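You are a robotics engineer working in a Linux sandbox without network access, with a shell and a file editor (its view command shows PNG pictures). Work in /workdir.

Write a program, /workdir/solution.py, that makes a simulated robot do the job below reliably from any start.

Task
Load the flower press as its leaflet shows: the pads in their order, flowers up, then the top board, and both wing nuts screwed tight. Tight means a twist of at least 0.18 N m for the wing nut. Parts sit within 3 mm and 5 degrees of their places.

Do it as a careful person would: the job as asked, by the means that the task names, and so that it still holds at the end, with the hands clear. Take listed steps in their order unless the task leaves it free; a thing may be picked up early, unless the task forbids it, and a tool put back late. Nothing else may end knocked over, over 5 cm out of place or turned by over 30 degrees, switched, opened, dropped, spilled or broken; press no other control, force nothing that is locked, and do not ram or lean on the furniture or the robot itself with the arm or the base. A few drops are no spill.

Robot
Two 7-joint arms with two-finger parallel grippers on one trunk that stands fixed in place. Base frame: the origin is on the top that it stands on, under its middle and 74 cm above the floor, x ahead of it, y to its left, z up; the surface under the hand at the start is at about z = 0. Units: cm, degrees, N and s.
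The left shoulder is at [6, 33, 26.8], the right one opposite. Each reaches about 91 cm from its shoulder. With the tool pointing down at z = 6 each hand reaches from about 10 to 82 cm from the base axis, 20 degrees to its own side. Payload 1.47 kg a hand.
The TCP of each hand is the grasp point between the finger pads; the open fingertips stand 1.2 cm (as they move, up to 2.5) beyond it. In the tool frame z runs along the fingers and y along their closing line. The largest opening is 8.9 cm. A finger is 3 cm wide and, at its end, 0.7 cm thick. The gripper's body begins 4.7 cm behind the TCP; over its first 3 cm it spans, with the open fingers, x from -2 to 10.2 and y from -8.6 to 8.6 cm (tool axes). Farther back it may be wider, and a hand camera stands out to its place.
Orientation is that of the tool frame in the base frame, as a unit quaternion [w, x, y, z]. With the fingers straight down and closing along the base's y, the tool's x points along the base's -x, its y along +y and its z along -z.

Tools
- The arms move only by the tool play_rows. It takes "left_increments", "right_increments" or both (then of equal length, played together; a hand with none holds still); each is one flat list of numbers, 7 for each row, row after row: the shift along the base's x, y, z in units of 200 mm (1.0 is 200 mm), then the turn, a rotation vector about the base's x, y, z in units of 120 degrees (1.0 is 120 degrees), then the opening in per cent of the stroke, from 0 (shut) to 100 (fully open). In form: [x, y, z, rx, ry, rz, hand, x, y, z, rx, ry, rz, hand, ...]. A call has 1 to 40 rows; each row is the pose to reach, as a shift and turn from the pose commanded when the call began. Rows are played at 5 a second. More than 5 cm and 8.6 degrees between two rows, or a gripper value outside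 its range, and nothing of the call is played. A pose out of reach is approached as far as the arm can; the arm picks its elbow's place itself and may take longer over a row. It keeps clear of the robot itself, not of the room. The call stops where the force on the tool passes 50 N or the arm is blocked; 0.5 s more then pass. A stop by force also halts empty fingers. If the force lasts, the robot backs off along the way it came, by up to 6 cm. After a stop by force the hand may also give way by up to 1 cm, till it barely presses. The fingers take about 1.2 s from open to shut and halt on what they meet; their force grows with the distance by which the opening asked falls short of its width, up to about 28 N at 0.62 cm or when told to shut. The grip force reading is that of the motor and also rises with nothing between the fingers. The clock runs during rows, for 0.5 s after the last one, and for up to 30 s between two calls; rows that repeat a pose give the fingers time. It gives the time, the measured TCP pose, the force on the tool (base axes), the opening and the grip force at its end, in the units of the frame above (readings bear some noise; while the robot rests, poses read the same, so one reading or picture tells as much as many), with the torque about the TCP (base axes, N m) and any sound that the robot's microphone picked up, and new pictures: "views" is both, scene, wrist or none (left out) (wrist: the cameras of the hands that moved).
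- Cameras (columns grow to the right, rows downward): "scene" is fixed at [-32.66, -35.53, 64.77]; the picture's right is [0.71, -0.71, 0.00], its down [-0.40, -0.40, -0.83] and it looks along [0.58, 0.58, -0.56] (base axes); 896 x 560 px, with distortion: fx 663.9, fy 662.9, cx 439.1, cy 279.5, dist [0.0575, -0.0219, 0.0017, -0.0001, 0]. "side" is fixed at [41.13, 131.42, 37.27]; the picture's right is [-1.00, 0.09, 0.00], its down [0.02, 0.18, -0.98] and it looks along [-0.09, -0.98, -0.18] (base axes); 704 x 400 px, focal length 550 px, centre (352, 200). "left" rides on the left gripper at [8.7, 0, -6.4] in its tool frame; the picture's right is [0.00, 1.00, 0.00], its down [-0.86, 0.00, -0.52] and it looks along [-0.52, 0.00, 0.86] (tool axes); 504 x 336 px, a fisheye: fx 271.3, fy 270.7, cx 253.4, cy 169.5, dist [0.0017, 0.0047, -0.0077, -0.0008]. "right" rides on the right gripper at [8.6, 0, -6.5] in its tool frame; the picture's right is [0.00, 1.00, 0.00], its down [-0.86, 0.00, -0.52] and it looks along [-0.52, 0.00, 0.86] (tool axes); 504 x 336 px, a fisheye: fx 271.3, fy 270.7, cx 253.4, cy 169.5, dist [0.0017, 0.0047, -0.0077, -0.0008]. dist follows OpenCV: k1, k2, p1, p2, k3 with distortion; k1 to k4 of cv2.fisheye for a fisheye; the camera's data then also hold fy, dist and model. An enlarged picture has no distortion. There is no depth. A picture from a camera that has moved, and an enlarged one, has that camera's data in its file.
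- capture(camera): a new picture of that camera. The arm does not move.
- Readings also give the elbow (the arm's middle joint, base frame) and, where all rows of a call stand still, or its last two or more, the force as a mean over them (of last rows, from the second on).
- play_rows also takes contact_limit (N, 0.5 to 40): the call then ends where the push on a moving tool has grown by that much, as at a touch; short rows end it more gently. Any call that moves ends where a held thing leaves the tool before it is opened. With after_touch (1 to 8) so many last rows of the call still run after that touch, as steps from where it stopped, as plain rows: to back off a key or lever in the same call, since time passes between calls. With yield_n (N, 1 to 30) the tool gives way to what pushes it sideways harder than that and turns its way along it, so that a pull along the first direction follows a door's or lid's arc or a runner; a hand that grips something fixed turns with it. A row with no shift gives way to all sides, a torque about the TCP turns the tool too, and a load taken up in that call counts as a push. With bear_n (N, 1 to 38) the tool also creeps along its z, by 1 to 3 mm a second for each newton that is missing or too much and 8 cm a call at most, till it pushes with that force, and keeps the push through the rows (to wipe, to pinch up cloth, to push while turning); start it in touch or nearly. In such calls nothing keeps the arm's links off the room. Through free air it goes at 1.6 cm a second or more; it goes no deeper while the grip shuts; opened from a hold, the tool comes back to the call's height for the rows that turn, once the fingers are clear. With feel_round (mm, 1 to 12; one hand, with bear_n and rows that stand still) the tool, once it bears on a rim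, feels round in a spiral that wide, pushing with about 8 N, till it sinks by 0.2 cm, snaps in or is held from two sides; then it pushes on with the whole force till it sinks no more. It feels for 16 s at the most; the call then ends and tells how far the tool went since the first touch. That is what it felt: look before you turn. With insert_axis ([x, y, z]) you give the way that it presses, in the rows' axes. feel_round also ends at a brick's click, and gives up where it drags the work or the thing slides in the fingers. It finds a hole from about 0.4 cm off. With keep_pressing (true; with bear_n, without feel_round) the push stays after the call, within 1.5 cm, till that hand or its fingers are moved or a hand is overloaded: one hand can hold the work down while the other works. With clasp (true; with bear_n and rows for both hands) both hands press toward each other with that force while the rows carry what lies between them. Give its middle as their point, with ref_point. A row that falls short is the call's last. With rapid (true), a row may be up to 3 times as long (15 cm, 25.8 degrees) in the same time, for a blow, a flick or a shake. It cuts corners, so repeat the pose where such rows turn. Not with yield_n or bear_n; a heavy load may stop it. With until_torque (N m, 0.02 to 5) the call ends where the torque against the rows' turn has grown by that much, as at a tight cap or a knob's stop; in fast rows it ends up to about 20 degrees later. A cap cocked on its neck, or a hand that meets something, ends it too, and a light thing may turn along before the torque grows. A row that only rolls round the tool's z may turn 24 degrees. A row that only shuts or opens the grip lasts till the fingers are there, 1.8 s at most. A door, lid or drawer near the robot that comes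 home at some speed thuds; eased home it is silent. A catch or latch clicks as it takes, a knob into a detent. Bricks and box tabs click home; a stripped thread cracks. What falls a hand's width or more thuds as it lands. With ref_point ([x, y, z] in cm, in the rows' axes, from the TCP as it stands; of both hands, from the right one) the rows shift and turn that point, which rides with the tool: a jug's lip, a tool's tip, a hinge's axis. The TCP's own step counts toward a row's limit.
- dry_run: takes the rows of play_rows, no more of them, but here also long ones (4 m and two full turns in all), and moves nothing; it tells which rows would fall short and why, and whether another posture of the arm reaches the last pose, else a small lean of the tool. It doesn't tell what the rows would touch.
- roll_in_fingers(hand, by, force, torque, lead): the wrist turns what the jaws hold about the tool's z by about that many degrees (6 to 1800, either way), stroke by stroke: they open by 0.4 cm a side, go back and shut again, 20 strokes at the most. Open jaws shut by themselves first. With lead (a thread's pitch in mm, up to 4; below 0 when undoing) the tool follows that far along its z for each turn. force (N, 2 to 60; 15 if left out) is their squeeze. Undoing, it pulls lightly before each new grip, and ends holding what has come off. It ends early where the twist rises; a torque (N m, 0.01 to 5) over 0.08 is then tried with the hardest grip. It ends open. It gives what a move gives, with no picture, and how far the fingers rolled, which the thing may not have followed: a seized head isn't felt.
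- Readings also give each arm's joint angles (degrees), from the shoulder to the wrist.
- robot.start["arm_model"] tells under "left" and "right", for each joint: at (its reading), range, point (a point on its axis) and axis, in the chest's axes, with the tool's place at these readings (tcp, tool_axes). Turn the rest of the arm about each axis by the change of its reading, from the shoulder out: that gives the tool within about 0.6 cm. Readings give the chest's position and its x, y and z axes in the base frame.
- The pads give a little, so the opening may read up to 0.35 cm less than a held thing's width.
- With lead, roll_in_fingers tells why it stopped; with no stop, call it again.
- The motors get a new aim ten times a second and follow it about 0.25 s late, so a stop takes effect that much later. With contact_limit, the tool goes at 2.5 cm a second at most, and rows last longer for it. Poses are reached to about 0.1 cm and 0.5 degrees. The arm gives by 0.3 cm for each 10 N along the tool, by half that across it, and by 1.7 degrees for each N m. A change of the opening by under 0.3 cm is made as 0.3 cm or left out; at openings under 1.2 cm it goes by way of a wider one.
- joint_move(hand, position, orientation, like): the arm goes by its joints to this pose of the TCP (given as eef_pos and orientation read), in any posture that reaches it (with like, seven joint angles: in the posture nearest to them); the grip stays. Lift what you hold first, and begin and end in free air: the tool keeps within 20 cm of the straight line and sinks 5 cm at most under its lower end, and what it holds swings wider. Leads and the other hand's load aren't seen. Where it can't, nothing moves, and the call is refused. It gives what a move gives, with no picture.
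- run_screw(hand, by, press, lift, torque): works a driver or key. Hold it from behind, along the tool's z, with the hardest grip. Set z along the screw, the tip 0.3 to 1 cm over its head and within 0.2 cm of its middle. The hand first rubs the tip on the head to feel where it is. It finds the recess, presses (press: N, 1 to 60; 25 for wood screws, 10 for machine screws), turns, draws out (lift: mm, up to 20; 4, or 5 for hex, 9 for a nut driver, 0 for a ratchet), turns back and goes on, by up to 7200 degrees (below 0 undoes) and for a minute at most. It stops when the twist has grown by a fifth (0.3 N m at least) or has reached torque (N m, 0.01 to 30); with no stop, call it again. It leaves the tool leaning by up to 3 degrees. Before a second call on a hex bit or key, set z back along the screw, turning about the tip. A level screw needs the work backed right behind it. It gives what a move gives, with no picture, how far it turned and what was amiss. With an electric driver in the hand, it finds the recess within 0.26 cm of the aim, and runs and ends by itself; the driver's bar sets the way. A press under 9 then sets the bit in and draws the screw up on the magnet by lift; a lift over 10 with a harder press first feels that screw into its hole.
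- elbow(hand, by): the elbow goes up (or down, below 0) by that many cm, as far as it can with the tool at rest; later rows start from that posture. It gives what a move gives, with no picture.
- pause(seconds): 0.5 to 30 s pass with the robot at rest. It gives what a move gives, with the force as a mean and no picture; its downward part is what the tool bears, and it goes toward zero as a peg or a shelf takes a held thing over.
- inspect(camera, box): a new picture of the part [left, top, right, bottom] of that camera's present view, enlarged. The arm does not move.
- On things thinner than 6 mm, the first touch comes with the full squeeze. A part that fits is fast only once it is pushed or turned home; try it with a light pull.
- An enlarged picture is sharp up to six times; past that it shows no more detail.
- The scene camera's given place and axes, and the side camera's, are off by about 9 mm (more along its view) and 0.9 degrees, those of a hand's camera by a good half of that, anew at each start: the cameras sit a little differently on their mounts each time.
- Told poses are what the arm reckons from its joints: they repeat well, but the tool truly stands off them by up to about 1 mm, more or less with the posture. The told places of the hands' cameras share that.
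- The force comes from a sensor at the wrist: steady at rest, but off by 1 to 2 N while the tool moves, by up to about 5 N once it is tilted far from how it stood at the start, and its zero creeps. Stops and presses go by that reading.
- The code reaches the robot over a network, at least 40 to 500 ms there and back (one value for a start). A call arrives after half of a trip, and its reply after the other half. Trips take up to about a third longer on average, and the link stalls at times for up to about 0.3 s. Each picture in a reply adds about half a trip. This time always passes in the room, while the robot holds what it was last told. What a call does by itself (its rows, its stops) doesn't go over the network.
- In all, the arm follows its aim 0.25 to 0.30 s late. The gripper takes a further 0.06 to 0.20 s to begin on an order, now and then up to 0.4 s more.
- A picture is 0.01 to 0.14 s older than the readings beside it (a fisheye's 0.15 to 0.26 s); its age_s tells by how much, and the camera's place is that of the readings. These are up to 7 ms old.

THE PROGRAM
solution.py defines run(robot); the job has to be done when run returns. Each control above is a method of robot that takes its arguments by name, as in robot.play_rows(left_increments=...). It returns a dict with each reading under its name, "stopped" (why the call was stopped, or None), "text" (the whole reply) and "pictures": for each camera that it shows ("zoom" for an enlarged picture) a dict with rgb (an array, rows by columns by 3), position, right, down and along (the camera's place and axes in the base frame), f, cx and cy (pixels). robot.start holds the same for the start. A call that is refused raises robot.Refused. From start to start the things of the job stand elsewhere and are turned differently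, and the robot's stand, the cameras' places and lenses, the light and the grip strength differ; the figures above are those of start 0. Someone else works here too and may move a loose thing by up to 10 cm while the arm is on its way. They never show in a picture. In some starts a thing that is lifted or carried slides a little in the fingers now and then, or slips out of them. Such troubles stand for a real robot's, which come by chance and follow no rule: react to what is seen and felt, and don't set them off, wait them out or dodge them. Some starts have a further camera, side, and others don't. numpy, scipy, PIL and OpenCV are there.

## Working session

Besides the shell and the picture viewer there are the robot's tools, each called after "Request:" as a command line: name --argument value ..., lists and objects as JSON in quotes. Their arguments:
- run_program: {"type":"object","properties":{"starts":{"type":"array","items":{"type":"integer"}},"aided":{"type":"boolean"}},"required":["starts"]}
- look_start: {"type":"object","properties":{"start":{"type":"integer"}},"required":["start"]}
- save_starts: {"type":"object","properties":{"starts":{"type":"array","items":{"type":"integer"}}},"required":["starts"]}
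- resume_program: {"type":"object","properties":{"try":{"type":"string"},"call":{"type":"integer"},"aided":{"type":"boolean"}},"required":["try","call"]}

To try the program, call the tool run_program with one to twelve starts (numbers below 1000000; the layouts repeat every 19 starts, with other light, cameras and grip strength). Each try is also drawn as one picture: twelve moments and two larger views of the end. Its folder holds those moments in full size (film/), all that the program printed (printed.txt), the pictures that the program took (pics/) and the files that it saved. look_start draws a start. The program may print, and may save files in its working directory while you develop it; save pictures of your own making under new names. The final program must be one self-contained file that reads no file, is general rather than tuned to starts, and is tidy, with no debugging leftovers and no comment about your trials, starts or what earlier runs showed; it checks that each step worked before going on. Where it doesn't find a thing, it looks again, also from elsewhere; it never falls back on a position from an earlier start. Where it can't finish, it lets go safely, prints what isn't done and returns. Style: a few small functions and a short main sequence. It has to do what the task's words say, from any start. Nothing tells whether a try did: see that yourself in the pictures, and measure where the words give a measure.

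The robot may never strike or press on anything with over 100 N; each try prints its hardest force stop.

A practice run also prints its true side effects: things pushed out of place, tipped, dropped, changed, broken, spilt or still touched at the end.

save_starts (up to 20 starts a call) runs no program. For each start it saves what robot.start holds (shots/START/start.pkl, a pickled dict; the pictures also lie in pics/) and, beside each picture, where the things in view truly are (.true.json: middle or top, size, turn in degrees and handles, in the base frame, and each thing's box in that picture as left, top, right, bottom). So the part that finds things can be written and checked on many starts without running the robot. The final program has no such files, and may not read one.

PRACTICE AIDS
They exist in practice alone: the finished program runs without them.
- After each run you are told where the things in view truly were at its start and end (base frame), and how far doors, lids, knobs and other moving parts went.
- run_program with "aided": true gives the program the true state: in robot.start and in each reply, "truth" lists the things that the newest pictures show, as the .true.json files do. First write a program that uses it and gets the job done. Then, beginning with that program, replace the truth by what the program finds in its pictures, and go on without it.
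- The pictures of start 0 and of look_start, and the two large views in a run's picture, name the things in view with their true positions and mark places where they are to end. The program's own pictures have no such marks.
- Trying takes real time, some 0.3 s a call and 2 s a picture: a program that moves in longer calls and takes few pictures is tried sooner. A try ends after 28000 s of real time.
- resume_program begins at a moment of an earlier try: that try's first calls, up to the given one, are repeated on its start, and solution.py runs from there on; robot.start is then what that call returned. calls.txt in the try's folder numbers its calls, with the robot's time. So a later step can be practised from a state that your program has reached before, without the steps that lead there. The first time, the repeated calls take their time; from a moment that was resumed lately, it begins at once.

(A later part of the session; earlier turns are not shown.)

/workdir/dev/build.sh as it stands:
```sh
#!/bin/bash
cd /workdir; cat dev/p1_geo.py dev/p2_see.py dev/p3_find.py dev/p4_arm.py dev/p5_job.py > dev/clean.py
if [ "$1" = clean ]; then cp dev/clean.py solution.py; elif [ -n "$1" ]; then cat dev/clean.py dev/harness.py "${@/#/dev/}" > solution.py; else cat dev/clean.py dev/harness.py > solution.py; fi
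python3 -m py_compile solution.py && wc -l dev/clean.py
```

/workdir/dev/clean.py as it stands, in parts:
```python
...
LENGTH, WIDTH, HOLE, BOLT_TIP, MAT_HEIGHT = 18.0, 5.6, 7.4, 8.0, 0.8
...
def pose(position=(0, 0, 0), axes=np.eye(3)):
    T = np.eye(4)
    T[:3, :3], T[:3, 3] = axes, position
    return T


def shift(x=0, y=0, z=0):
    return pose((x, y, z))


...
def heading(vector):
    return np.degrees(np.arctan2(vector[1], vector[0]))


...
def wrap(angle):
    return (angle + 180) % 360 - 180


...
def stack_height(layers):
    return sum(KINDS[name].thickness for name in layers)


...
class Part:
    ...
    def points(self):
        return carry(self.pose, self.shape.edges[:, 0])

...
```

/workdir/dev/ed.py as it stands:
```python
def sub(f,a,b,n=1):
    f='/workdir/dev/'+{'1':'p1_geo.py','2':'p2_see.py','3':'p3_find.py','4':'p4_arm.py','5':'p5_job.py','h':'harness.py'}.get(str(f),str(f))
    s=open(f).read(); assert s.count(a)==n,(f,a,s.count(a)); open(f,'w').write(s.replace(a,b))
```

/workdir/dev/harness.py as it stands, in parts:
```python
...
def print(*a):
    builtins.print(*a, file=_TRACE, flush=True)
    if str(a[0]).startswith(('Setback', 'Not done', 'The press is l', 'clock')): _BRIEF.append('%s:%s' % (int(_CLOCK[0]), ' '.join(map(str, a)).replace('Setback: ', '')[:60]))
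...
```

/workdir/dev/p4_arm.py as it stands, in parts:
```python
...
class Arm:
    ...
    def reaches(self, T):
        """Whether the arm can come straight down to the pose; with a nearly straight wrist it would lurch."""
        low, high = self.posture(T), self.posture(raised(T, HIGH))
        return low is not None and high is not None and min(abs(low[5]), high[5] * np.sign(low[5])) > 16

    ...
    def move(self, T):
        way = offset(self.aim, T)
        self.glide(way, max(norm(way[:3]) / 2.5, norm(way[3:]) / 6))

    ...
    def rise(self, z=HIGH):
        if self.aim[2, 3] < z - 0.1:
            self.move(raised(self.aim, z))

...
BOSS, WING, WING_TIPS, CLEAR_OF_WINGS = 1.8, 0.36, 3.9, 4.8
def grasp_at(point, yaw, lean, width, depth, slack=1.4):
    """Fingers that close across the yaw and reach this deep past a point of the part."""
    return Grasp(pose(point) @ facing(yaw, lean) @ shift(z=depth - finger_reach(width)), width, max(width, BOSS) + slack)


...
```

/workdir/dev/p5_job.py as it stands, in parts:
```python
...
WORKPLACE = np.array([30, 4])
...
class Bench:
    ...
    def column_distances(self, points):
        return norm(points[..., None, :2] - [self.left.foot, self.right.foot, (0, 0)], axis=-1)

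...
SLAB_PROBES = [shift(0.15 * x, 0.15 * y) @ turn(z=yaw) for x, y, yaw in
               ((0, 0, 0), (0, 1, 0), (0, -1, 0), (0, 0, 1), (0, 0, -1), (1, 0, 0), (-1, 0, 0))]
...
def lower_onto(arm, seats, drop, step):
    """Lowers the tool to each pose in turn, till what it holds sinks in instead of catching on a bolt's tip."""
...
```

```bash
cd /workdir/dev && sed -n 179,181p p4_arm.py; sed -n '164p;337p' p5_job.py; cat > e15.py <<'E'
from ed import sub
sub(4,'''NUT_GRASPS = [grasp_at((0, 0, z), yaw, lean, width, depth) for lean in (0, 15, -15, 30, -30)
              for z, width, depth in ((0.6, BOSS, 0.4 - abs(lean) / 70), (1.7, WING, 0.25 - abs(lean) / 50)) for yaw in (0, 180)]
''','''NUT_GRASPS = [grasp_at((0, 0, z), yaw, lean, width, depth) for lean in (0, 15, -15, 30, -30)
              for z, width, depth in ((0.6, BOSS, 0.4 - abs(lean) / 70), (1.7, WING, 0.25 - abs(lean) / 50))
              for yaw in (0, 180)]
''')
sub(5,'''        clear = (self.column_distances(points) > [8, 8, 6.5]).all() and norm(points - self.right_shoulder, axis=1).min() > 10
        return (points[:, 2] > floor).all() and clear and T[2, 2] < -0.4 and abs(T[2, 1]) < 0.75 and arm.reaches(T)
''','''        gaps = np.c_[self.column_distances(points) - [8, 8, 6.5], norm(points - self.right_shoulder, axis=1) - 10]
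        return (points[:, 2] > floor).all() and gaps.min() > 0 and T[2, 2] < -0.4 and abs(T[2, 1]) < 0.75 and arm.reaches(T)
''')
sub(5,'''        gaps = np.c_[self.column_distances(points) - [8, 8, 6.5], norm(points - self.right_shoulder, axis=1) - 10]
        return (points[:, 2] > floor).all() and gaps.min() > 0 and T[2, 2] < -0.4 and abs(T[2, 1]) < 0.75 and arm.reaches(T)
''','''        gaps = np.c_[points[:, 2] - floor, self.column_distances(points) - [8, 8, 6.5],
                     norm(points - self.right_shoulder, axis=1) - 10]
        return gaps.min() > 0 and T[2, 2] < -0.4 and abs(T[2, 1]) < 0.75 and arm.reaches(T)
''')
sub(5,'''                effort = norm(WORKPLACE - [x, y]) / 8 + abs(wrap(yaw - heading(part.pose[:, 0]))) / 300 + 5 * np.ptp(under)
                merit = min(clearance, 6) - effort - abs(np.sin(np.radians(yaw))) + self.random.uniform(0, 0.3)
''','''                effort = norm(WORKPLACE - [x, y]) / 8 + abs(wrap(yaw - heading(part.pose[:, 0]))) / 300
                drawback = effort + abs(np.sin(np.radians(yaw))) + 5 * np.ptp(under)
                merit = min(clearance, 6) - drawback + self.random.uniform(0, 0.3)
''')
sub(5,'''    return lower_onto(arm, [slab.pose @ probe @ grip for probe in SLAB_PROBES], BOLT_TIP - stack_height(bench.layers), 0.4)
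''','''    return lower_onto(arm, [slab.pose @ probe @ grip for probe in SLAB_PROBES], BOLT_TIP - height, 0.4)
''')
sub(5,'''    slab.pose = press.pose @ shift(z=stack_height(bench.layers))
    arm.move(''','''    slab.pose = press.pose @ shift(z=height)
    arm.move(''')
sub(5,'''    arm, press = bench.left, bench.press
    arm.rise((press''','''    arm, press, height = bench.left, bench.press, stack_height(bench.layers)
    arm.rise((press''')
E
python3 e15.py && cat > recheck.py <<'E'

# ======== measure how much further the first nut turns once the second is tight (development only)
_old_tighten = tighten
def tighten(bench, end):
    done = _old_tighten(bench, end)
    if done and end == 1:
        print('RECHECK')
        with suppress(Setback): _old_tighten(bench, -1)
    return done
E
./build.sh recheck.py; mkdir -p bak44 && cp p[1-5]_*.py bak44/
```

```text
              for z, width, depth in ((0.6, BOSS, 0.4 - abs(lean) / 70), (1.7, WING, 0.25 - abs(lean) / 50)) for yaw in (0, 180)]
TURNING_GRASPS = [grasp_at((0, 0, z), yaw + way, lean, width, depth)
                  for z, yaw, width in ((0.6, 0, BOSS), (1.55, 90, WING_TIPS)) for depth in (0.5, 0.3, 0.1)
                effort = norm(WORKPLACE - [x, y]) / 8 + abs(wrap(yaw - heading(part.pose[:, 0]))) / 300 + 5 * np.ptp(under)
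    return lower_onto(arm, [slab.pose @ probe @ grip for probe in SLAB_PROBES], BOLT_TIP - stack_height(bench.layers), 0.4)
1267 dev/clean.py
```

Request:
run_program --starts '[83,90,93,79,88,76,81,82,84,87,91,77]' --aided true

```text
start 83: the program crashed; ended at 1150 s after 619 calls; force stops 0; side effects: none; picture: runs/044_start83/film.png
truly, at the start (base frame, cm): press base middle [18.3, 18.9, 4.8], turned -90.0 degrees; buttercup pad middle [33.7, 8.4, 1.3], turned 0.0 degrees; cornflower pad middle [34.0, 37.5, 1.3], turned 0.0 degrees; dog rose pad middle [33.7, 17.4, 1.3], turned 0.0 degrees; plain pad middle [33.7, 26.4, 1.3], turned 0.0 degrees; top board middle [31.4, -8.0, 1.2], turned 147.0 degrees; wing nut middle [11.6, -5.7, 0.8], turned 107.0 degrees; wing nut middle [17.0, -11.5, 1.1], turned -52.0 degrees; leaflet middle [55.4, 17.9, 13.3], turned -90.0 degrees; craft board middle [28.7, 17.8, 0.4], turned -90.0 degrees; welcome sign middle [61.7, -21.4, 2.5], turned -90.0 degrees
truly, at the end (base frame, cm): press base middle [30.0, 4.0, 4.8], turned 0.0 degrees; buttercup pad middle [30.0, 4.1, 2.9], turned 0.0 degrees; cornflower pad middle [30.0, 4.1, 3.7], turned 0.0 degrees; dog rose pad middle [30.0, 4.0, 4.6], turned 0.0 degrees; plain pad middle [30.0, 4.0, 5.5], turned 0.0 degrees; top board middle [30.0, 4.1, 6.6], turned 0.0 degrees; wing nut middle [37.4, 4.1, 8.3], turned 120.0 degrees; wing nut middle [22.6, 4.0, 8.5], turned -60.0 degrees; craft board middle [28.8, 17.8, 0.4], turned -90.0 degrees; leaflet middle [55.4, 17.9, 13.3], turned -90.0 degrees; welcome sign middle [61.7, -21.4, 2.5], turned -90.0 degrees
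1003:the press is not to be seen as it should be | 1150:clock 1150.0 cpu 178
Traceback (most recent call last):
  File "solution.py", line 1326, in run
    try: _run(robot)
         ~~~~^^^^^^^
  File "solution.py", line 1264, in run
    while steps and attempt(bench, steps[0][1]):
                    ~~~~~~~^^^^^^^^^^^^^^^^^^^^
  File "solution.py", line 1248, in attempt
    if step(bench):
       ~~~~^^^^^^^
  File "solution.py", line 1334, in tighten
    done = _old_tighten(bench, end)
  File "solution.py", line 1308, in _wrapped
    t = time.process_time(); r = old(*a, **k); text = after(r, *a, **k)
                                                      ~~~~~^^^^^^^^^^^^
TypeError: <lambda>() takes 2 positional arguments but 3 were given

start 90: the program crashed; ended at 1261 s after 588 calls; force stops 0; side effects: none; picture: runs/044_start90/film.png
truly, at the start (base frame, cm): press base middle [18.4, 29.4, 4.8], turned -89.0 degrees; buttercup pad middle [34.0, 19.2, 1.3], turned 1.0 degrees; cornflower pad middle [33.4, 46.2, 1.3], turned 1.0 degrees; dog rose pad middle [33.8, 28.2, 1.3], turned 1.0 degrees; plain pad middle [33.6, 37.2, 1.3], turned 1.0 degrees; top board middle [30.9, 3.3, 1.2], turned 37.0 degrees; wing nut middle [13.0, 6.4, 1.1], turned -44.0 degrees; wing nut middle [13.5, 12.4, 1.4], turned -179.0 degrees; welcome sign middle [61.7, -11.4, 2.5], turned -90.0 degrees; leaflet middle [55.4, 27.9, 13.3], turned -90.0 degrees; craft board middle [28.9, 28.5, 0.4], turned -89.0 degrees
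truly, at the end (base frame, cm): press base middle [30.8, -14.7, 4.0], turned -4.0 degrees; buttercup pad middle [30.8, -14.7, 2.0], turned -4.0 degrees; cornflower pad middle [30.8, -14.7, 2.9], turned -4.0 degrees; dog rose pad middle [30.8, -14.7, 3.8], turned -4.0 degrees; plain pad middle [30.8, -14.7, 4.7], turned -4.0 degrees; top board middle [30.8, -14.6, 5.8], turned -4.0 degrees; wing nut middle [23.4, -14.2, 7.5], turned 108.0 degrees; wing nut middle [38.1, -15.3, 8.1], turned -132.0 degrees; welcome sign middle [61.7, -11.4, 2.5], turned -90.0 degrees; ironing basket middle [51.7, -41.1, 4.5], turned 0.0 degrees; craft board middle [28.9, 28.5, 0.4], turned -89.0 degrees
159:stopped in row 4 (left hand): the held thing left the tool;  | 313:the left arm fell short: stopped (left hand): the held thing | 430:the hand met something over the plain pad | 542:stopped in row 4 (left hand): the held thing left the tool;  | 622:stopped in row 4 (left hand): the held thing left the tool;  | 1260:clock 1260.1 cpu 188
Traceback (most recent call last):
  File "solution.py", line 1326, in run
    try: _run(robot)
         ~~~~^^^^^^^
  File "solution.py", line 1264, in run
    while steps and attempt(bench, steps[0][1]):
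                    ~~~~~~~^^^^^^^^^^^^^^^^^^^^
  File "solution.py", line 1248, in attempt
    if step(bench):
       ~~~~^^^^^^^
  File "solution.py", line 1334, in tighten
    done = _old_tighten(bench, end)
  File "solution.py", line 1308, in _wrapped
    t = time.process_time(); r = old(*a, **k); text = after(r, *a, **k)
                                                      ~~~~~^^^^^^^^^^^^
TypeError: <lambda>() takes 2 positional arguments but 3 were given

start 93: the program crashed; ended at 967 s after 471 calls; force stops 0; side effects: none; picture: runs/044_start93/film.png
truly, at the start (base frame, cm): press base middle [21.4, 34.3, 4.8], turned -92.0 degrees; buttercup pad middle [38.1, 24.0, 1.3], turned 1.0 degrees; cornflower pad middle [37.6, 51.0, 1.3], turned 1.0 degrees; dog rose pad middle [37.9, 33.0, 1.3], turned 1.0 degrees; plain pad middle [37.8, 42.0, 1.3], turned 1.0 degrees; top board middle [31.5, 7.6, 1.2], turned 85.0 degrees; wing nut middle [22.7, 1.5, 1.1], turned 137.0 degrees; wing nut middle [23.4, 9.5, 1.4], turned 72.0 degrees; welcome sign middle [66.7, -6.4, 2.5], turned -90.0 degrees; leaflet middle [60.4, 32.9, 13.3], turned -90.0 degrees; ironing basket middle [56.7, -36.1, 4.5], turned 0.0 degrees; craft board middle [33.0, 33.3, 0.4], turned -89.0 degrees
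truly, at the end (base frame, cm): press base middle [30.7, -10.3, 4.0], turned 11.0 degrees; buttercup pad middle [30.7, -10.3, 2.0], turned 11.0 degrees; cornflower pad middle [30.7, -10.3, 2.9], turned 11.0 degrees; dog rose pad middle [30.7, -10.3, 3.8], turned 11.0 degrees; plain pad middle [30.7, -10.3, 4.7], turned 11.0 degrees; top board middle [30.7, -10.3, 5.8], turned 11.0 degrees; wing nut middle [23.4, -11.8, 7.5], turned -68.0 degrees; wing nut middle [37.9, -8.9, 7.7], turned -93.0 degrees; welcome sign middle [66.7, -6.4, 2.5], turned -90.0 degrees; ironing basket middle [56.7, -36.1, 4.5], turned 0.0 degrees; craft board middle [33.0, 33.3, 0.4], turned -89.0 degrees
327:the press is not where it was | 663:the wing nut slipped from the fingers | 966:clock 966.4 cpu 115
Traceback (most recent call last):
  File "solution.py", line 1326, in run
    try: _run(robot)
         ~~~~^^^^^^^
  File "solution.py", line 1264, in run
    while steps and attempt(bench, steps[0][1]):
                    ~~~~~~~^^^^^^^^^^^^^^^^^^^^
  File "solution.py", line 1248, in attempt
    if step(bench):
       ~~~~^^^^^^^
  File "solution.py", line 1334, in tighten
    done = _old_tighten(bench, end)
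  File "solution.py", line 1308, in _wrapped
    t = time.process_time(); r = old(*a, **k); text = after(r, *a, **k)
                                                      ~~~~~^^^^^^^^^^^^
TypeError: <lambda>() takes 2 positional arguments but 3 were given

start 79: the program crashed; ended at 543 s after 303 calls; force stops 0; side effects: none; picture: runs/044_start79/film.png
truly, at the start (base frame, cm): press base middle [14.7, 12.4, 4.7], turned 127.0 degrees; buttercup pad middle [33.3, 9.4, 1.3], turned 2.0 degrees; cornflower pad middle [32.5, 36.4, 1.3], turned 2.0 degrees; dog rose pad middle [33.1, 18.4, 1.3], turned 2.0 degrees; plain pad middle [32.8, 27.4, 1.3], turned 2.0 degrees; top board middle [34.5, -9.4, 1.1], turned -113.0 degrees; wing nut middle [15.8, -12.0, 1.1], turned -110.0 degrees; wing nut middle [22.0, -3.6, 1.9], turned -174.0 degrees; leaflet middle [55.1, 17.9, 13.3], turned -89.0 degrees; craft board middle [28.1, 18.6, 0.4], turned -88.0 degrees; welcome sign middle [61.7, -21.4, 2.5], turned -90.0 degrees
truly, at the end (base frame, cm): press base middle [30.3, 3.0, 4.8], turned -180.0 degrees; buttercup pad middle [30.4, 3.1, 2.8], turned 0.0 degrees; cornflower pad middle [30.4, 3.0, 3.7], turned 0.0 degrees; dog rose pad middle [30.4, 3.0, 4.6], turned 0.0 degrees; plain pad middle [30.4, 3.0, 5.5], turned 0.0 degrees; top board middle [30.3, 3.0, 6.6], turned 0.0 degrees; wing nut middle [37.7, 3.0, 9.0], turned -153.0 degrees; wing nut middle [22.9, 3.0, 8.9], turned -110.0 degrees; craft board middle [28.1, 18.6, 0.4], turned -88.0 degrees; leaflet middle [55.1, 17.9, 13.3], turned -89.0 degrees; welcome sign middle [61.7, -21.4, 2.5], turned -90.0 degrees
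542:clock 542.8 cpu 64
Traceback (most recent call last):
  File "solution.py", line 1326, in run
    try: _run(robot)
         ~~~~^^^^^^^
  File "solution.py", line 1264, in run
    while steps and attempt(bench, steps[0][1]):
                    ~~~~~~~^^^^^^^^^^^^^^^^^^^^
  File "solution.py", line 1248, in attempt
    if step(bench):
       ~~~~^^^^^^^
  File "solution.py", line 1334, in tighten
    done = _old_tighten(bench, end)
  File "solution.py", line 1308, in _wrapped
    t = time.process_time(); r = old(*a, **k); text = after(r, *a, **k)
                                                      ~~~~~^^^^^^^^^^^^
TypeError: <lambda>() takes 2 positional arguments but 3 were given

start 88: the program ran to its end; ended at 1183 s after 530 calls; force stops 0; side effects: none; picture: runs/044_start88/film.png
truly, at the start (base frame, cm): press base middle [13.1, 18.4, 4.6], turned -11.0 degrees; buttercup pad middle [32.8, 9.0, 1.3], turned -1.0 degrees; cornflower pad middle [33.4, 36.0, 1.3], turned -1.0 degrees; dog rose pad middle [33.0, 18.0, 1.3], turned -1.0 degrees; plain pad middle [33.2, 27.0, 1.3], turned -1.0 degrees; top board middle [33.7, -3.1, 1.4], turned 7.0 degrees; wing nut middle [18.5, 10.0, 1.9], turned 36.0 degrees; wing nut middle [17.6, -9.0, 1.1], turned 57.0 degrees; leaflet middle [55.4, 17.9, 13.3], turned -90.0 degrees; craft board middle [28.1, 18.5, 0.4], turned -91.0 degrees; welcome sign middle [61.7, -21.4, 2.5], turned -90.0 degrees
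truly, at the end (base frame, cm): press base middle [32.7, -17.7, 4.0], turned -3.0 degrees; buttercup pad middle [32.7, -17.6, 2.1], turned -3.0 degrees; cornflower pad middle [32.1, 7.9, 1.3], turned 180.0 degrees; dog rose pad middle [33.0, 18.0, 1.3], turned -1.0 degrees; plain pad middle [33.2, 27.0, 1.3], turned -1.0 degrees; top board middle [33.7, -3.0, 1.4], turned 6.0 degrees; wing nut middle [18.5, 10.0, 1.9], turned 36.0 degrees; wing nut middle [17.6, -9.0, 1.1], turned 57.0 degrees; craft board middle [28.1, 18.5, 0.4], turned -91.0 degrees; leaflet middle [55.4, 17.9, 13.3], turned -90.0 degrees
216:stopped in row 4 (left hand): the held thing left the tool;  | 568:stopped in row 14 (left hand): the held thing left the tool; | 1182:Not done: load the cornflower pad, load the dog rose pad, lo | 1182:clock 1182.5 cpu 274

start 76: the program crashed; ended at 484 s after 275 calls; force stops 0; side effects: none; picture: runs/044_start76/film.png
truly, at the start (base frame, cm): press base middle [18.3, 18.9, 4.8], turned -90.0 degrees; buttercup pad middle [33.7, 8.4, 1.3], turned 0.0 degrees; cornflower pad middle [33.7, 35.4, 1.3], turned 0.0 degrees; dog rose pad middle [33.7, 17.4, 1.3], turned 0.0 degrees; plain pad middle [33.7, 26.4, 1.3], turned 0.0 degrees; top board middle [38.3, -7.6, 1.2], turned -84.0 degrees; wing nut middle [14.6, -11.6, 1.1], turned -155.0 degrees; wing nut middle [22.1, -3.1, 1.9], turned 20.0 degrees; leaflet middle [55.4, 17.9, 13.3], turned -90.0 degrees; craft board middle [28.7, 17.8, 0.4], turned -90.0 degrees
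truly, at the end (base frame, cm): press base middle [29.9, 2.9, 4.8], turned 0.0 degrees; buttercup pad middle [30.0, 2.9, 2.8], turned 0.0 degrees; cornflower pad middle [29.8, 2.9, 3.7], turned 0.0 degrees; dog rose pad middle [30.0, 2.9, 4.6], turned 0.0 degrees; plain pad middle [30.0, 2.9, 5.5], turned 0.0 degrees; top board middle [30.0, 2.9, 6.6], turned 0.0 degrees; wing nut middle [37.3, 2.9, 9.0], turned -54.0 degrees; wing nut middle [22.5, 2.9, 8.6], turned 66.0 degrees; craft board middle [28.8, 17.8, 0.4], turned -90.0 degrees; leaflet middle [55.4, 17.9, 13.3], turned -90.0 degrees; welcome sign middle [61.7, -21.4, 2.5], turned -90.0 degrees
484:clock 484.2 cpu 46
Traceback (most recent call last):
  File "solution.py", line 1326, in run
    try: _run(robot)
         ~~~~^^^^^^^
  File "solution.py", line 1264, in run
    while steps and attempt(bench, steps[0][1]):
                    ~~~~~~~^^^^^^^^^^^^^^^^^^^^
  File "solution.py", line 1248, in attempt
    if step(bench):
       ~~~~^^^^^^^
  File "solution.py", line 1334, in tighten
    done = _old_tighten(bench, end)
  File "solution.py", line 1308, in _wrapped
    t = time.process_time(); r = old(*a, **k); text = after(r, *a, **k)
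                                                      ~~~~~^^^^^^^^^^^^
TypeError: <lambda>() takes 2 positional arguments but 3 were given

start 81: the program crashed; ended at 678 s after 383 calls; force stops 0; side effects: none; picture: runs/044_start81/film.png
truly, at the start (base frame, cm): press base middle [15.5, -10.5, 4.4], turned -75.0 degrees; buttercup pad middle [33.7, 8.4, 1.3], turned 0.0 degrees; cornflower pad middle [33.7, 35.4, 1.3], turned 0.0 degrees; dog rose pad middle [14.4, 18.4, 1.3], turned 50.0 degrees; plain pad middle [33.7, 26.4, 1.3], turned 0.0 degrees; top board middle [33.7, -0.6, 1.4], turned 0.0 degrees; wing nut middle [24.9, -9.2, 1.1], turned 86.0 degrees; wing nut middle [35.2, -9.6, 1.1], turned 135.0 degrees; leaflet middle [55.4, 17.9, 13.3], turned -90.0 degrees; craft board middle [28.8, 17.8, 0.4], turned -90.0 degrees; welcome sign middle [61.7, -21.4, 2.5], turned -90.0 degrees
truly, at the end (base frame, cm): press base middle [30.1, 3.9, 4.8], turned -180.0 degrees; buttercup pad middle [30.1, 3.9, 2.8], turned 0.0 degrees; cornflower pad middle [30.1, 3.9, 3.7], turned 0.0 degrees; dog rose pad middle [30.1, 3.9, 4.6], turned 0.0 degrees; plain pad middle [30.1, 3.9, 5.5], turned 0.0 degrees; top board middle [30.1, 3.9, 6.6], turned 0.0 degrees; wing nut middle [37.5, 3.9, 8.5], turned 87.0 degrees; wing nut middle [22.7, 3.9, 8.5], turned 86.0 degrees; craft board middle [28.8, 17.8, 0.4], turned -90.0 degrees; leaflet middle [55.4, 17.9, 13.3], turned -90.0 degrees; welcome sign middle [61.7, -21.4, 2.5], turned -90.0 degrees
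141:the fingers missed the buttercup pad | 677:clock 677.7 cpu 95
Traceback (most recent call last):
  File "solution.py", line 1326, in run
    try: _run(robot)
         ~~~~^^^^^^^
  File "solution.py", line 1264, in run
    while steps and attempt(bench, steps[0][1]):
                    ~~~~~~~^^^^^^^^^^^^^^^^^^^^
  File "solution.py", line 1248, in attempt
    if step(bench):
       ~~~~^^^^^^^
  File "solution.py", line 1334, in tighten
    done = _old_tighten(bench, end)
  File "solution.py", line 1308, in _wrapped
    t = time.process_time(); r = old(*a, **k); text = after(r, *a, **k)
                                                      ~~~~~^^^^^^^^^^^^
TypeError: <lambda>() takes 2 positional arguments but 3 were given

start 82: the program crashed; ended at 624 s after 335 calls; force stops 0; side effects: none; picture: runs/044_start82/film.png
truly, at the start (base frame, cm): press base middle [22.4, 22.7, 4.8], turned -90.0 degrees; buttercup pad middle [37.7, 12.1, 1.3], turned 0.0 degrees; cornflower pad middle [37.9, 39.1, 1.3], turned 0.0 degrees; dog rose pad middle [37.8, 21.1, 1.3], turned 0.0 degrees; plain pad middle [37.8, 30.1, 1.3], turned 0.0 degrees; top board middle [34.4, 2.2, 1.4], turned -173.0 degrees; wing nut middle [20.0, 2.7, 1.9], turned -154.0 degrees; wing nut middle [21.3, -3.6, 1.1], turned -15.0 degrees; leaflet middle [60.4, 22.9, 13.3], turned -90.0 degrees; craft board middle [32.8, 21.6, 0.4], turned -90.0 degrees; welcome sign middle [66.7, -16.4, 2.5], turned -90.0 degrees
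truly, at the end (base frame, cm): press base middle [33.9, -12.2, 4.0], turned -166.0 degrees; buttercup pad middle [33.9, -12.2, 2.0], turned 14.0 degrees; cornflower pad middle [33.9, -12.2, 2.9], turned 14.0 degrees; dog rose pad middle [33.9, -12.2, 3.8], turned 14.0 degrees; plain pad middle [33.9, -12.2, 4.7], turned 14.0 degrees; top board middle [34.0, -12.2, 5.8], turned 14.0 degrees; wing nut middle [41.1, -10.4, 7.7], turned -93.0 degrees; wing nut middle [26.8, -14.1, 7.5], turned 112.0 degrees; craft board middle [32.8, 21.6, 0.4], turned -90.0 degrees; welcome sign middle [66.7, -16.4, 2.5], turned -90.0 degrees; leaflet middle [60.4, 22.9, 13.3], turned -90.0 degrees
624:clock 624.2 cpu 51
Traceback (most recent call last):
  File "solution.py", line 1326, in run
    try: _run(robot)
         ~~~~^^^^^^^
  File "solution.py", line 1264, in run
    while steps and attempt(bench, steps[0][1]):
                    ~~~~~~~^^^^^^^^^^^^^^^^^^^^
  File "solution.py", line 1248, in attempt
    if step(bench):
       ~~~~^^^^^^^
  File "solution.py", line 1334, in tighten
    done = _old_tighten(bench, end)
  File "solution.py", line 1308, in _wrapped
    t = time.process_time(); r = old(*a, **k); text = after(r, *a, **k)
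                                                      ~~~~~^^^^^^^^^^^^
TypeError: <lambda>() takes 2 positional arguments but 3 were given

start 84: the program crashed; ended at 1459 s after 782 calls; force stops 0; side effects: none; picture: runs/044_start84/film.png
truly, at the start (base frame, cm): press base middle [22.3, 33.7, 4.8], turned -89.0 degrees; buttercup pad middle [37.9, 23.5, 1.3], turned 1.0 degrees; cornflower pad middle [37.3, 50.5, 1.3], turned 1.0 degrees; dog rose pad middle [37.7, 32.5, 1.3], turned 1.0 degrees; plain pad middle [37.5, 41.5, 1.3], turned 1.0 degrees; top board middle [37.0, 7.9, 1.2], turned -107.0 degrees; wing nut middle [19.9, 18.2, 1.9], turned -146.0 degrees; wing nut middle [20.1, 2.4, 1.1], turned 95.0 degrees; welcome sign middle [66.7, -6.4, 2.5], turned -90.0 degrees; leaflet middle [60.4, 32.9, 13.3], turned -90.0 degrees; craft board middle [32.8, 32.8, 0.4], turned -89.0 degrees
truly, at the end (base frame, cm): press base middle [30.4, -12.5, 4.0], turned 10.0 degrees; buttercup pad middle [30.5, -12.5, 2.0], turned 10.0 degrees; cornflower pad middle [30.5, -12.5, 2.9], turned 10.0 degrees; dog rose pad middle [30.5, -12.5, 3.8], turned 10.0 degrees; plain pad middle [30.5, -12.4, 4.7], turned 10.0 degrees; top board middle [30.5, -12.4, 5.8], turned 10.0 degrees; wing nut middle [37.7, -11.2, 8.2], turned -121.0 degrees; wing nut middle [23.1, -13.7, 7.5], turned -70.0 degrees; welcome sign middle [66.7, -6.4, 2.5], turned -90.0 degrees; ironing basket middle [56.7, -36.1, 4.5], turned 0.0 degrees
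178:the left arm fell short: stopped (left hand): the held thing | 281:the left arm fell short: stopped (left hand): the held thing | 349:the hand met something over the dog rose pad | 416:stopped in row 4 (left hand): the held thing left the tool;  | 484:stopped in row 1 (left hand): the held thing left the tool;  | ... | 931:stopped in row 4 (left hand): the held thing left the tool;  | 1105:stopped in row 4 (left hand): the held thing left the tool;  | 1459:clock 1459.2 cpu 289
Traceback (most recent call last):
  File "solution.py", line 1326, in run
    try: _run(robot)
         ~~~~^^^^^^^
  File "solution.py", line 1264, in run
    while steps and attempt(bench, steps[0][1]):
                    ~~~~~~~^^^^^^^^^^^^^^^^^^^^
  File "solution.py", line 1248, in attempt
    if step(bench):
       ~~~~^^^^^^^
  File "solution.py", line 1334, in tighten
    done = _old_tighten(bench, end)
  File "solution.py", line 1308, in _wrapped
    t = time.process_time(); r = old(*a, **k); text = after(r, *a, **k)
                                                      ~~~~~^^^^^^^^^^^^
TypeError: <lambda>() takes 2 positional arguments but 3 were given

start 87: the program crashed; ended at 991 s after 502 calls; force stops 0; side effects: none; picture: runs/044_start87/film.png
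truly, at the start (base frame, cm): press base middle [14.0, 18.5, 4.6], turned 170.0 degrees; buttercup pad middle [33.7, 8.4, 1.3], turned 0.0 degrees; cornflower pad middle [33.7, 35.4, 1.3], turned 0.0 degrees; dog rose pad middle [33.7, 17.4, 1.3], turned 0.0 degrees; plain pad middle [33.7, 26.4, 1.3], turned 0.0 degrees; top board middle [29.7, -7.1, 1.2], turned 78.0 degrees; wing nut middle [42.4, -0.8, 1.9], turned -170.0 degrees; wing nut middle [12.7, -0.7, 1.2], turned 11.0 degrees; leaflet middle [55.4, 17.9, 13.3], turned -90.0 degrees; craft board middle [28.8, 17.8, 0.4], turned -90.0 degrees; welcome sign middle [61.7, -21.4, 2.5], turned -90.0 degrees
truly, at the end (base frame, cm): press base middle [30.2, 3.9, 4.8], turned -179.0 degrees; buttercup pad middle [30.2, 3.8, 2.8], turned 1.0 degrees; cornflower pad middle [30.2, 3.9, 3.7], turned 1.0 degrees; dog rose pad middle [30.2, 3.9, 4.6], turned 0.0 degrees; plain pad middle [30.2, 3.9, 5.5], turned 0.0 degrees; top board middle [30.2, 3.9, 6.6], turned 0.0 degrees; wing nut middle [22.8, 3.8, 8.5], turned -119.0 degrees; wing nut middle [37.6, 4.0, 8.5], turned 62.0 degrees; craft board middle [28.8, 17.8, 0.4], turned -90.0 degrees; leaflet middle [55.4, 17.9, 13.3], turned -90.0 degrees; welcome sign middle [61.7, -21.4, 2.5], turned -90.0 degrees
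165:stopped in row 4 (left hand): the held thing left the tool;  | 244:stopped in row 4 (left hand): the held thing left the tool;  | 314:the hand met something over the buttercup pad | 432:stopped in row 4 (left hand): the held thing left the tool;  | 990:clock 990.5 cpu 144
Traceback (most recent call last):
  File "solution.py", line 1326, in run
    try: _run(robot)
         ~~~~^^^^^^^
  File "solution.py", line 1264, in run
    while steps and attempt(bench, steps[0][1]):
                    ~~~~~~~^^^^^^^^^^^^^^^^^^^^
  File "solution.py", line 1248, in attempt
    if step(bench):
       ~~~~^^^^^^^
  File "solution.py", line 1334, in tighten
    done = _old_tighten(bench, end)
  File "solution.py", line 1308, in _wrapped
    t = time.process_time(); r = old(*a, **k); text = after(r, *a, **k)
                                                      ~~~~~^^^^^^^^^^^^
TypeError: <lambda>() takes 2 positional arguments but 3 were given

start 91: the program crashed; ended at 1136 s after 525 calls; force stops 0; side effects: none; picture: runs/044_start91/film.png
truly, at the start (base frame, cm): press base middle [17.6, 33.2, 4.5], turned 98.0 degrees; buttercup pad middle [38.7, 23.4, 1.3], turned 0.0 degrees; cornflower pad middle [38.7, 50.4, 1.3], turned 0.0 degrees; dog rose pad middle [38.7, 32.4, 1.3], turned 0.0 degrees; plain pad middle [38.7, 41.4, 1.3], turned 0.0 degrees; top board middle [37.8, 5.5, 1.1], turned 80.0 degrees; wing nut middle [25.8, 5.9, 1.1], turned -125.0 degrees; wing nut middle [21.1, 19.5, 1.9], turned 73.0 degrees; craft board middle [33.8, 32.8, 0.4], turned -90.0 degrees; leaflet middle [59.9, 31.2, 13.3], turned -90.0 degrees; welcome sign middle [66.7, -6.4, 2.5], turned -90.0 degrees
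truly, at the end (base frame, cm): press base middle [30.1, -14.1, 4.0], turned -180.0 degrees; buttercup pad middle [30.1, -14.1, 2.0], turned 0.0 degrees; cornflower pad middle [30.1, -14.1, 2.9], turned 0.0 degrees; dog rose pad middle [30.1, -14.1, 3.8], turned 0.0 degrees; plain pad middle [30.1, -14.0, 4.7], turned 1.0 degrees; top board middle [30.1, -14.1, 5.8], turned 1.0 degrees; wing nut middle [22.7, -14.1, 7.5], turned 150.0 degrees; wing nut middle [37.4, -14.0, 8.2], turned -27.0 degrees; ironing basket middle [56.7, -36.1, 4.5], turned 0.0 degrees; welcome sign middle [66.7, -6.4, 2.5], turned -90.0 degrees
175:the left arm fell short: stopped (left hand): the held thing | 238:stopped in row 4 (left hand): the held thing left the tool;  | 393:stopped in row 4 (left hand): the held thing left the tool;  | 539:the hand met something over the top board | 612:stopped in row 4 (left hand): the held thing left the tool;  | 1135:clock 1135.7 cpu 153
Traceback (most recent call last):
  File "solution.py", line 1326, in run
    try: _run(robot)
         ~~~~^^^^^^^
  File "solution.py", line 1264, in run
    while steps and attempt(bench, steps[0][1]):
                    ~~~~~~~^^^^^^^^^^^^^^^^^^^^
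  File "solution.py", line 1248, in attempt
    if step(bench):
       ~~~~^^^^^^^
  File "solution.py", line 1334, in tighten
    done = _old_tighten(bench, end)
  File "solution.py", line 1308, in _wrapped
    t = time.process_time(); r = old(*a, **k); text = after(r, *a, **k)
                                                      ~~~~~^^^^^^^^^^^^
TypeError: <lambda>() takes 2 positional arguments but 3 were given

start 77: the program crashed; ended at 1004 s after 441 calls; force stops 0; side effects: none; picture: runs/044_start77/film.png
truly, at the start (base frame, cm): press base middle [21.5, 30.8, 4.8], turned 76.0 degrees; buttercup pad middle [38.1, 18.9, 1.3], turned 0.0 degrees; cornflower pad middle [38.3, 45.9, 1.3], turned 0.0 degrees; dog rose pad middle [17.8, -1.8, 0.5], turned 170.0 degrees; plain pad middle [38.2, 36.9, 1.3], turned 0.0 degrees; top board middle [38.0, 9.9, 1.4], turned 0.0 degrees; wing nut middle [24.7, 9.6, 1.9], turned -169.0 degrees; wing nut middle [41.2, -3.4, 1.1], turned -62.0 degrees; leaflet middle [60.3, 27.7, 13.3], turned -88.0 degrees; welcome sign middle [66.7, -11.4, 2.5], turned -90.0 degrees; craft board middle [33.2, 28.3, 0.4], turned -90.0 degrees
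truly, at the end (base frame, cm): press base middle [32.1, -16.5, 4.0], turned -6.0 degrees; buttercup pad middle [32.2, -16.5, 2.0], turned -6.0 degrees; cornflower pad middle [32.2, -16.5, 2.9], turned -6.0 degrees; dog rose pad middle [32.2, -16.5, 3.8], turned -6.0 degrees; plain pad middle [32.2, -16.5, 4.7], turned -6.0 degrees; top board middle [32.2, -16.5, 5.8], turned -6.0 degrees; wing nut middle [24.8, -15.7, 7.5], turned 106.0 degrees; wing nut middle [39.5, -17.3, 7.7], turned 88.0 degrees; welcome sign middle [66.7, -11.4, 2.5], turned -90.0 degrees; ironing basket middle [56.7, -41.1, 4.5], turned 0.0 degrees
172:the cornflower pad is not in sight | 435:stopped in row 4 (left hand): the held thing left the tool;  | 1003:clock 1003.5 cpu 123
Traceback (most recent call last):
  File "solution.py", line 1326, in run
    try: _run(robot)
         ~~~~^^^^^^^
  File "solution.py", line 1264, in run
    while steps and attempt(bench, steps[0][1]):
                    ~~~~~~~^^^^^^^^^^^^^^^^^^^^
  File "solution.py", line 1248, in attempt
    if step(bench):
       ~~~~^^^^^^^
  File "solution.py", line 1334, in tighten
    done = _old_tighten(bench, end)
  File "solution.py", line 1308, in _wrapped
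    t = time.process_time(); r = old(*a, **k); text = after(r, *a, **k)
                                                      ~~~~~^^^^^^^^^^^^
TypeError: <lambda>() takes 2 positional arguments but 3 were given
```

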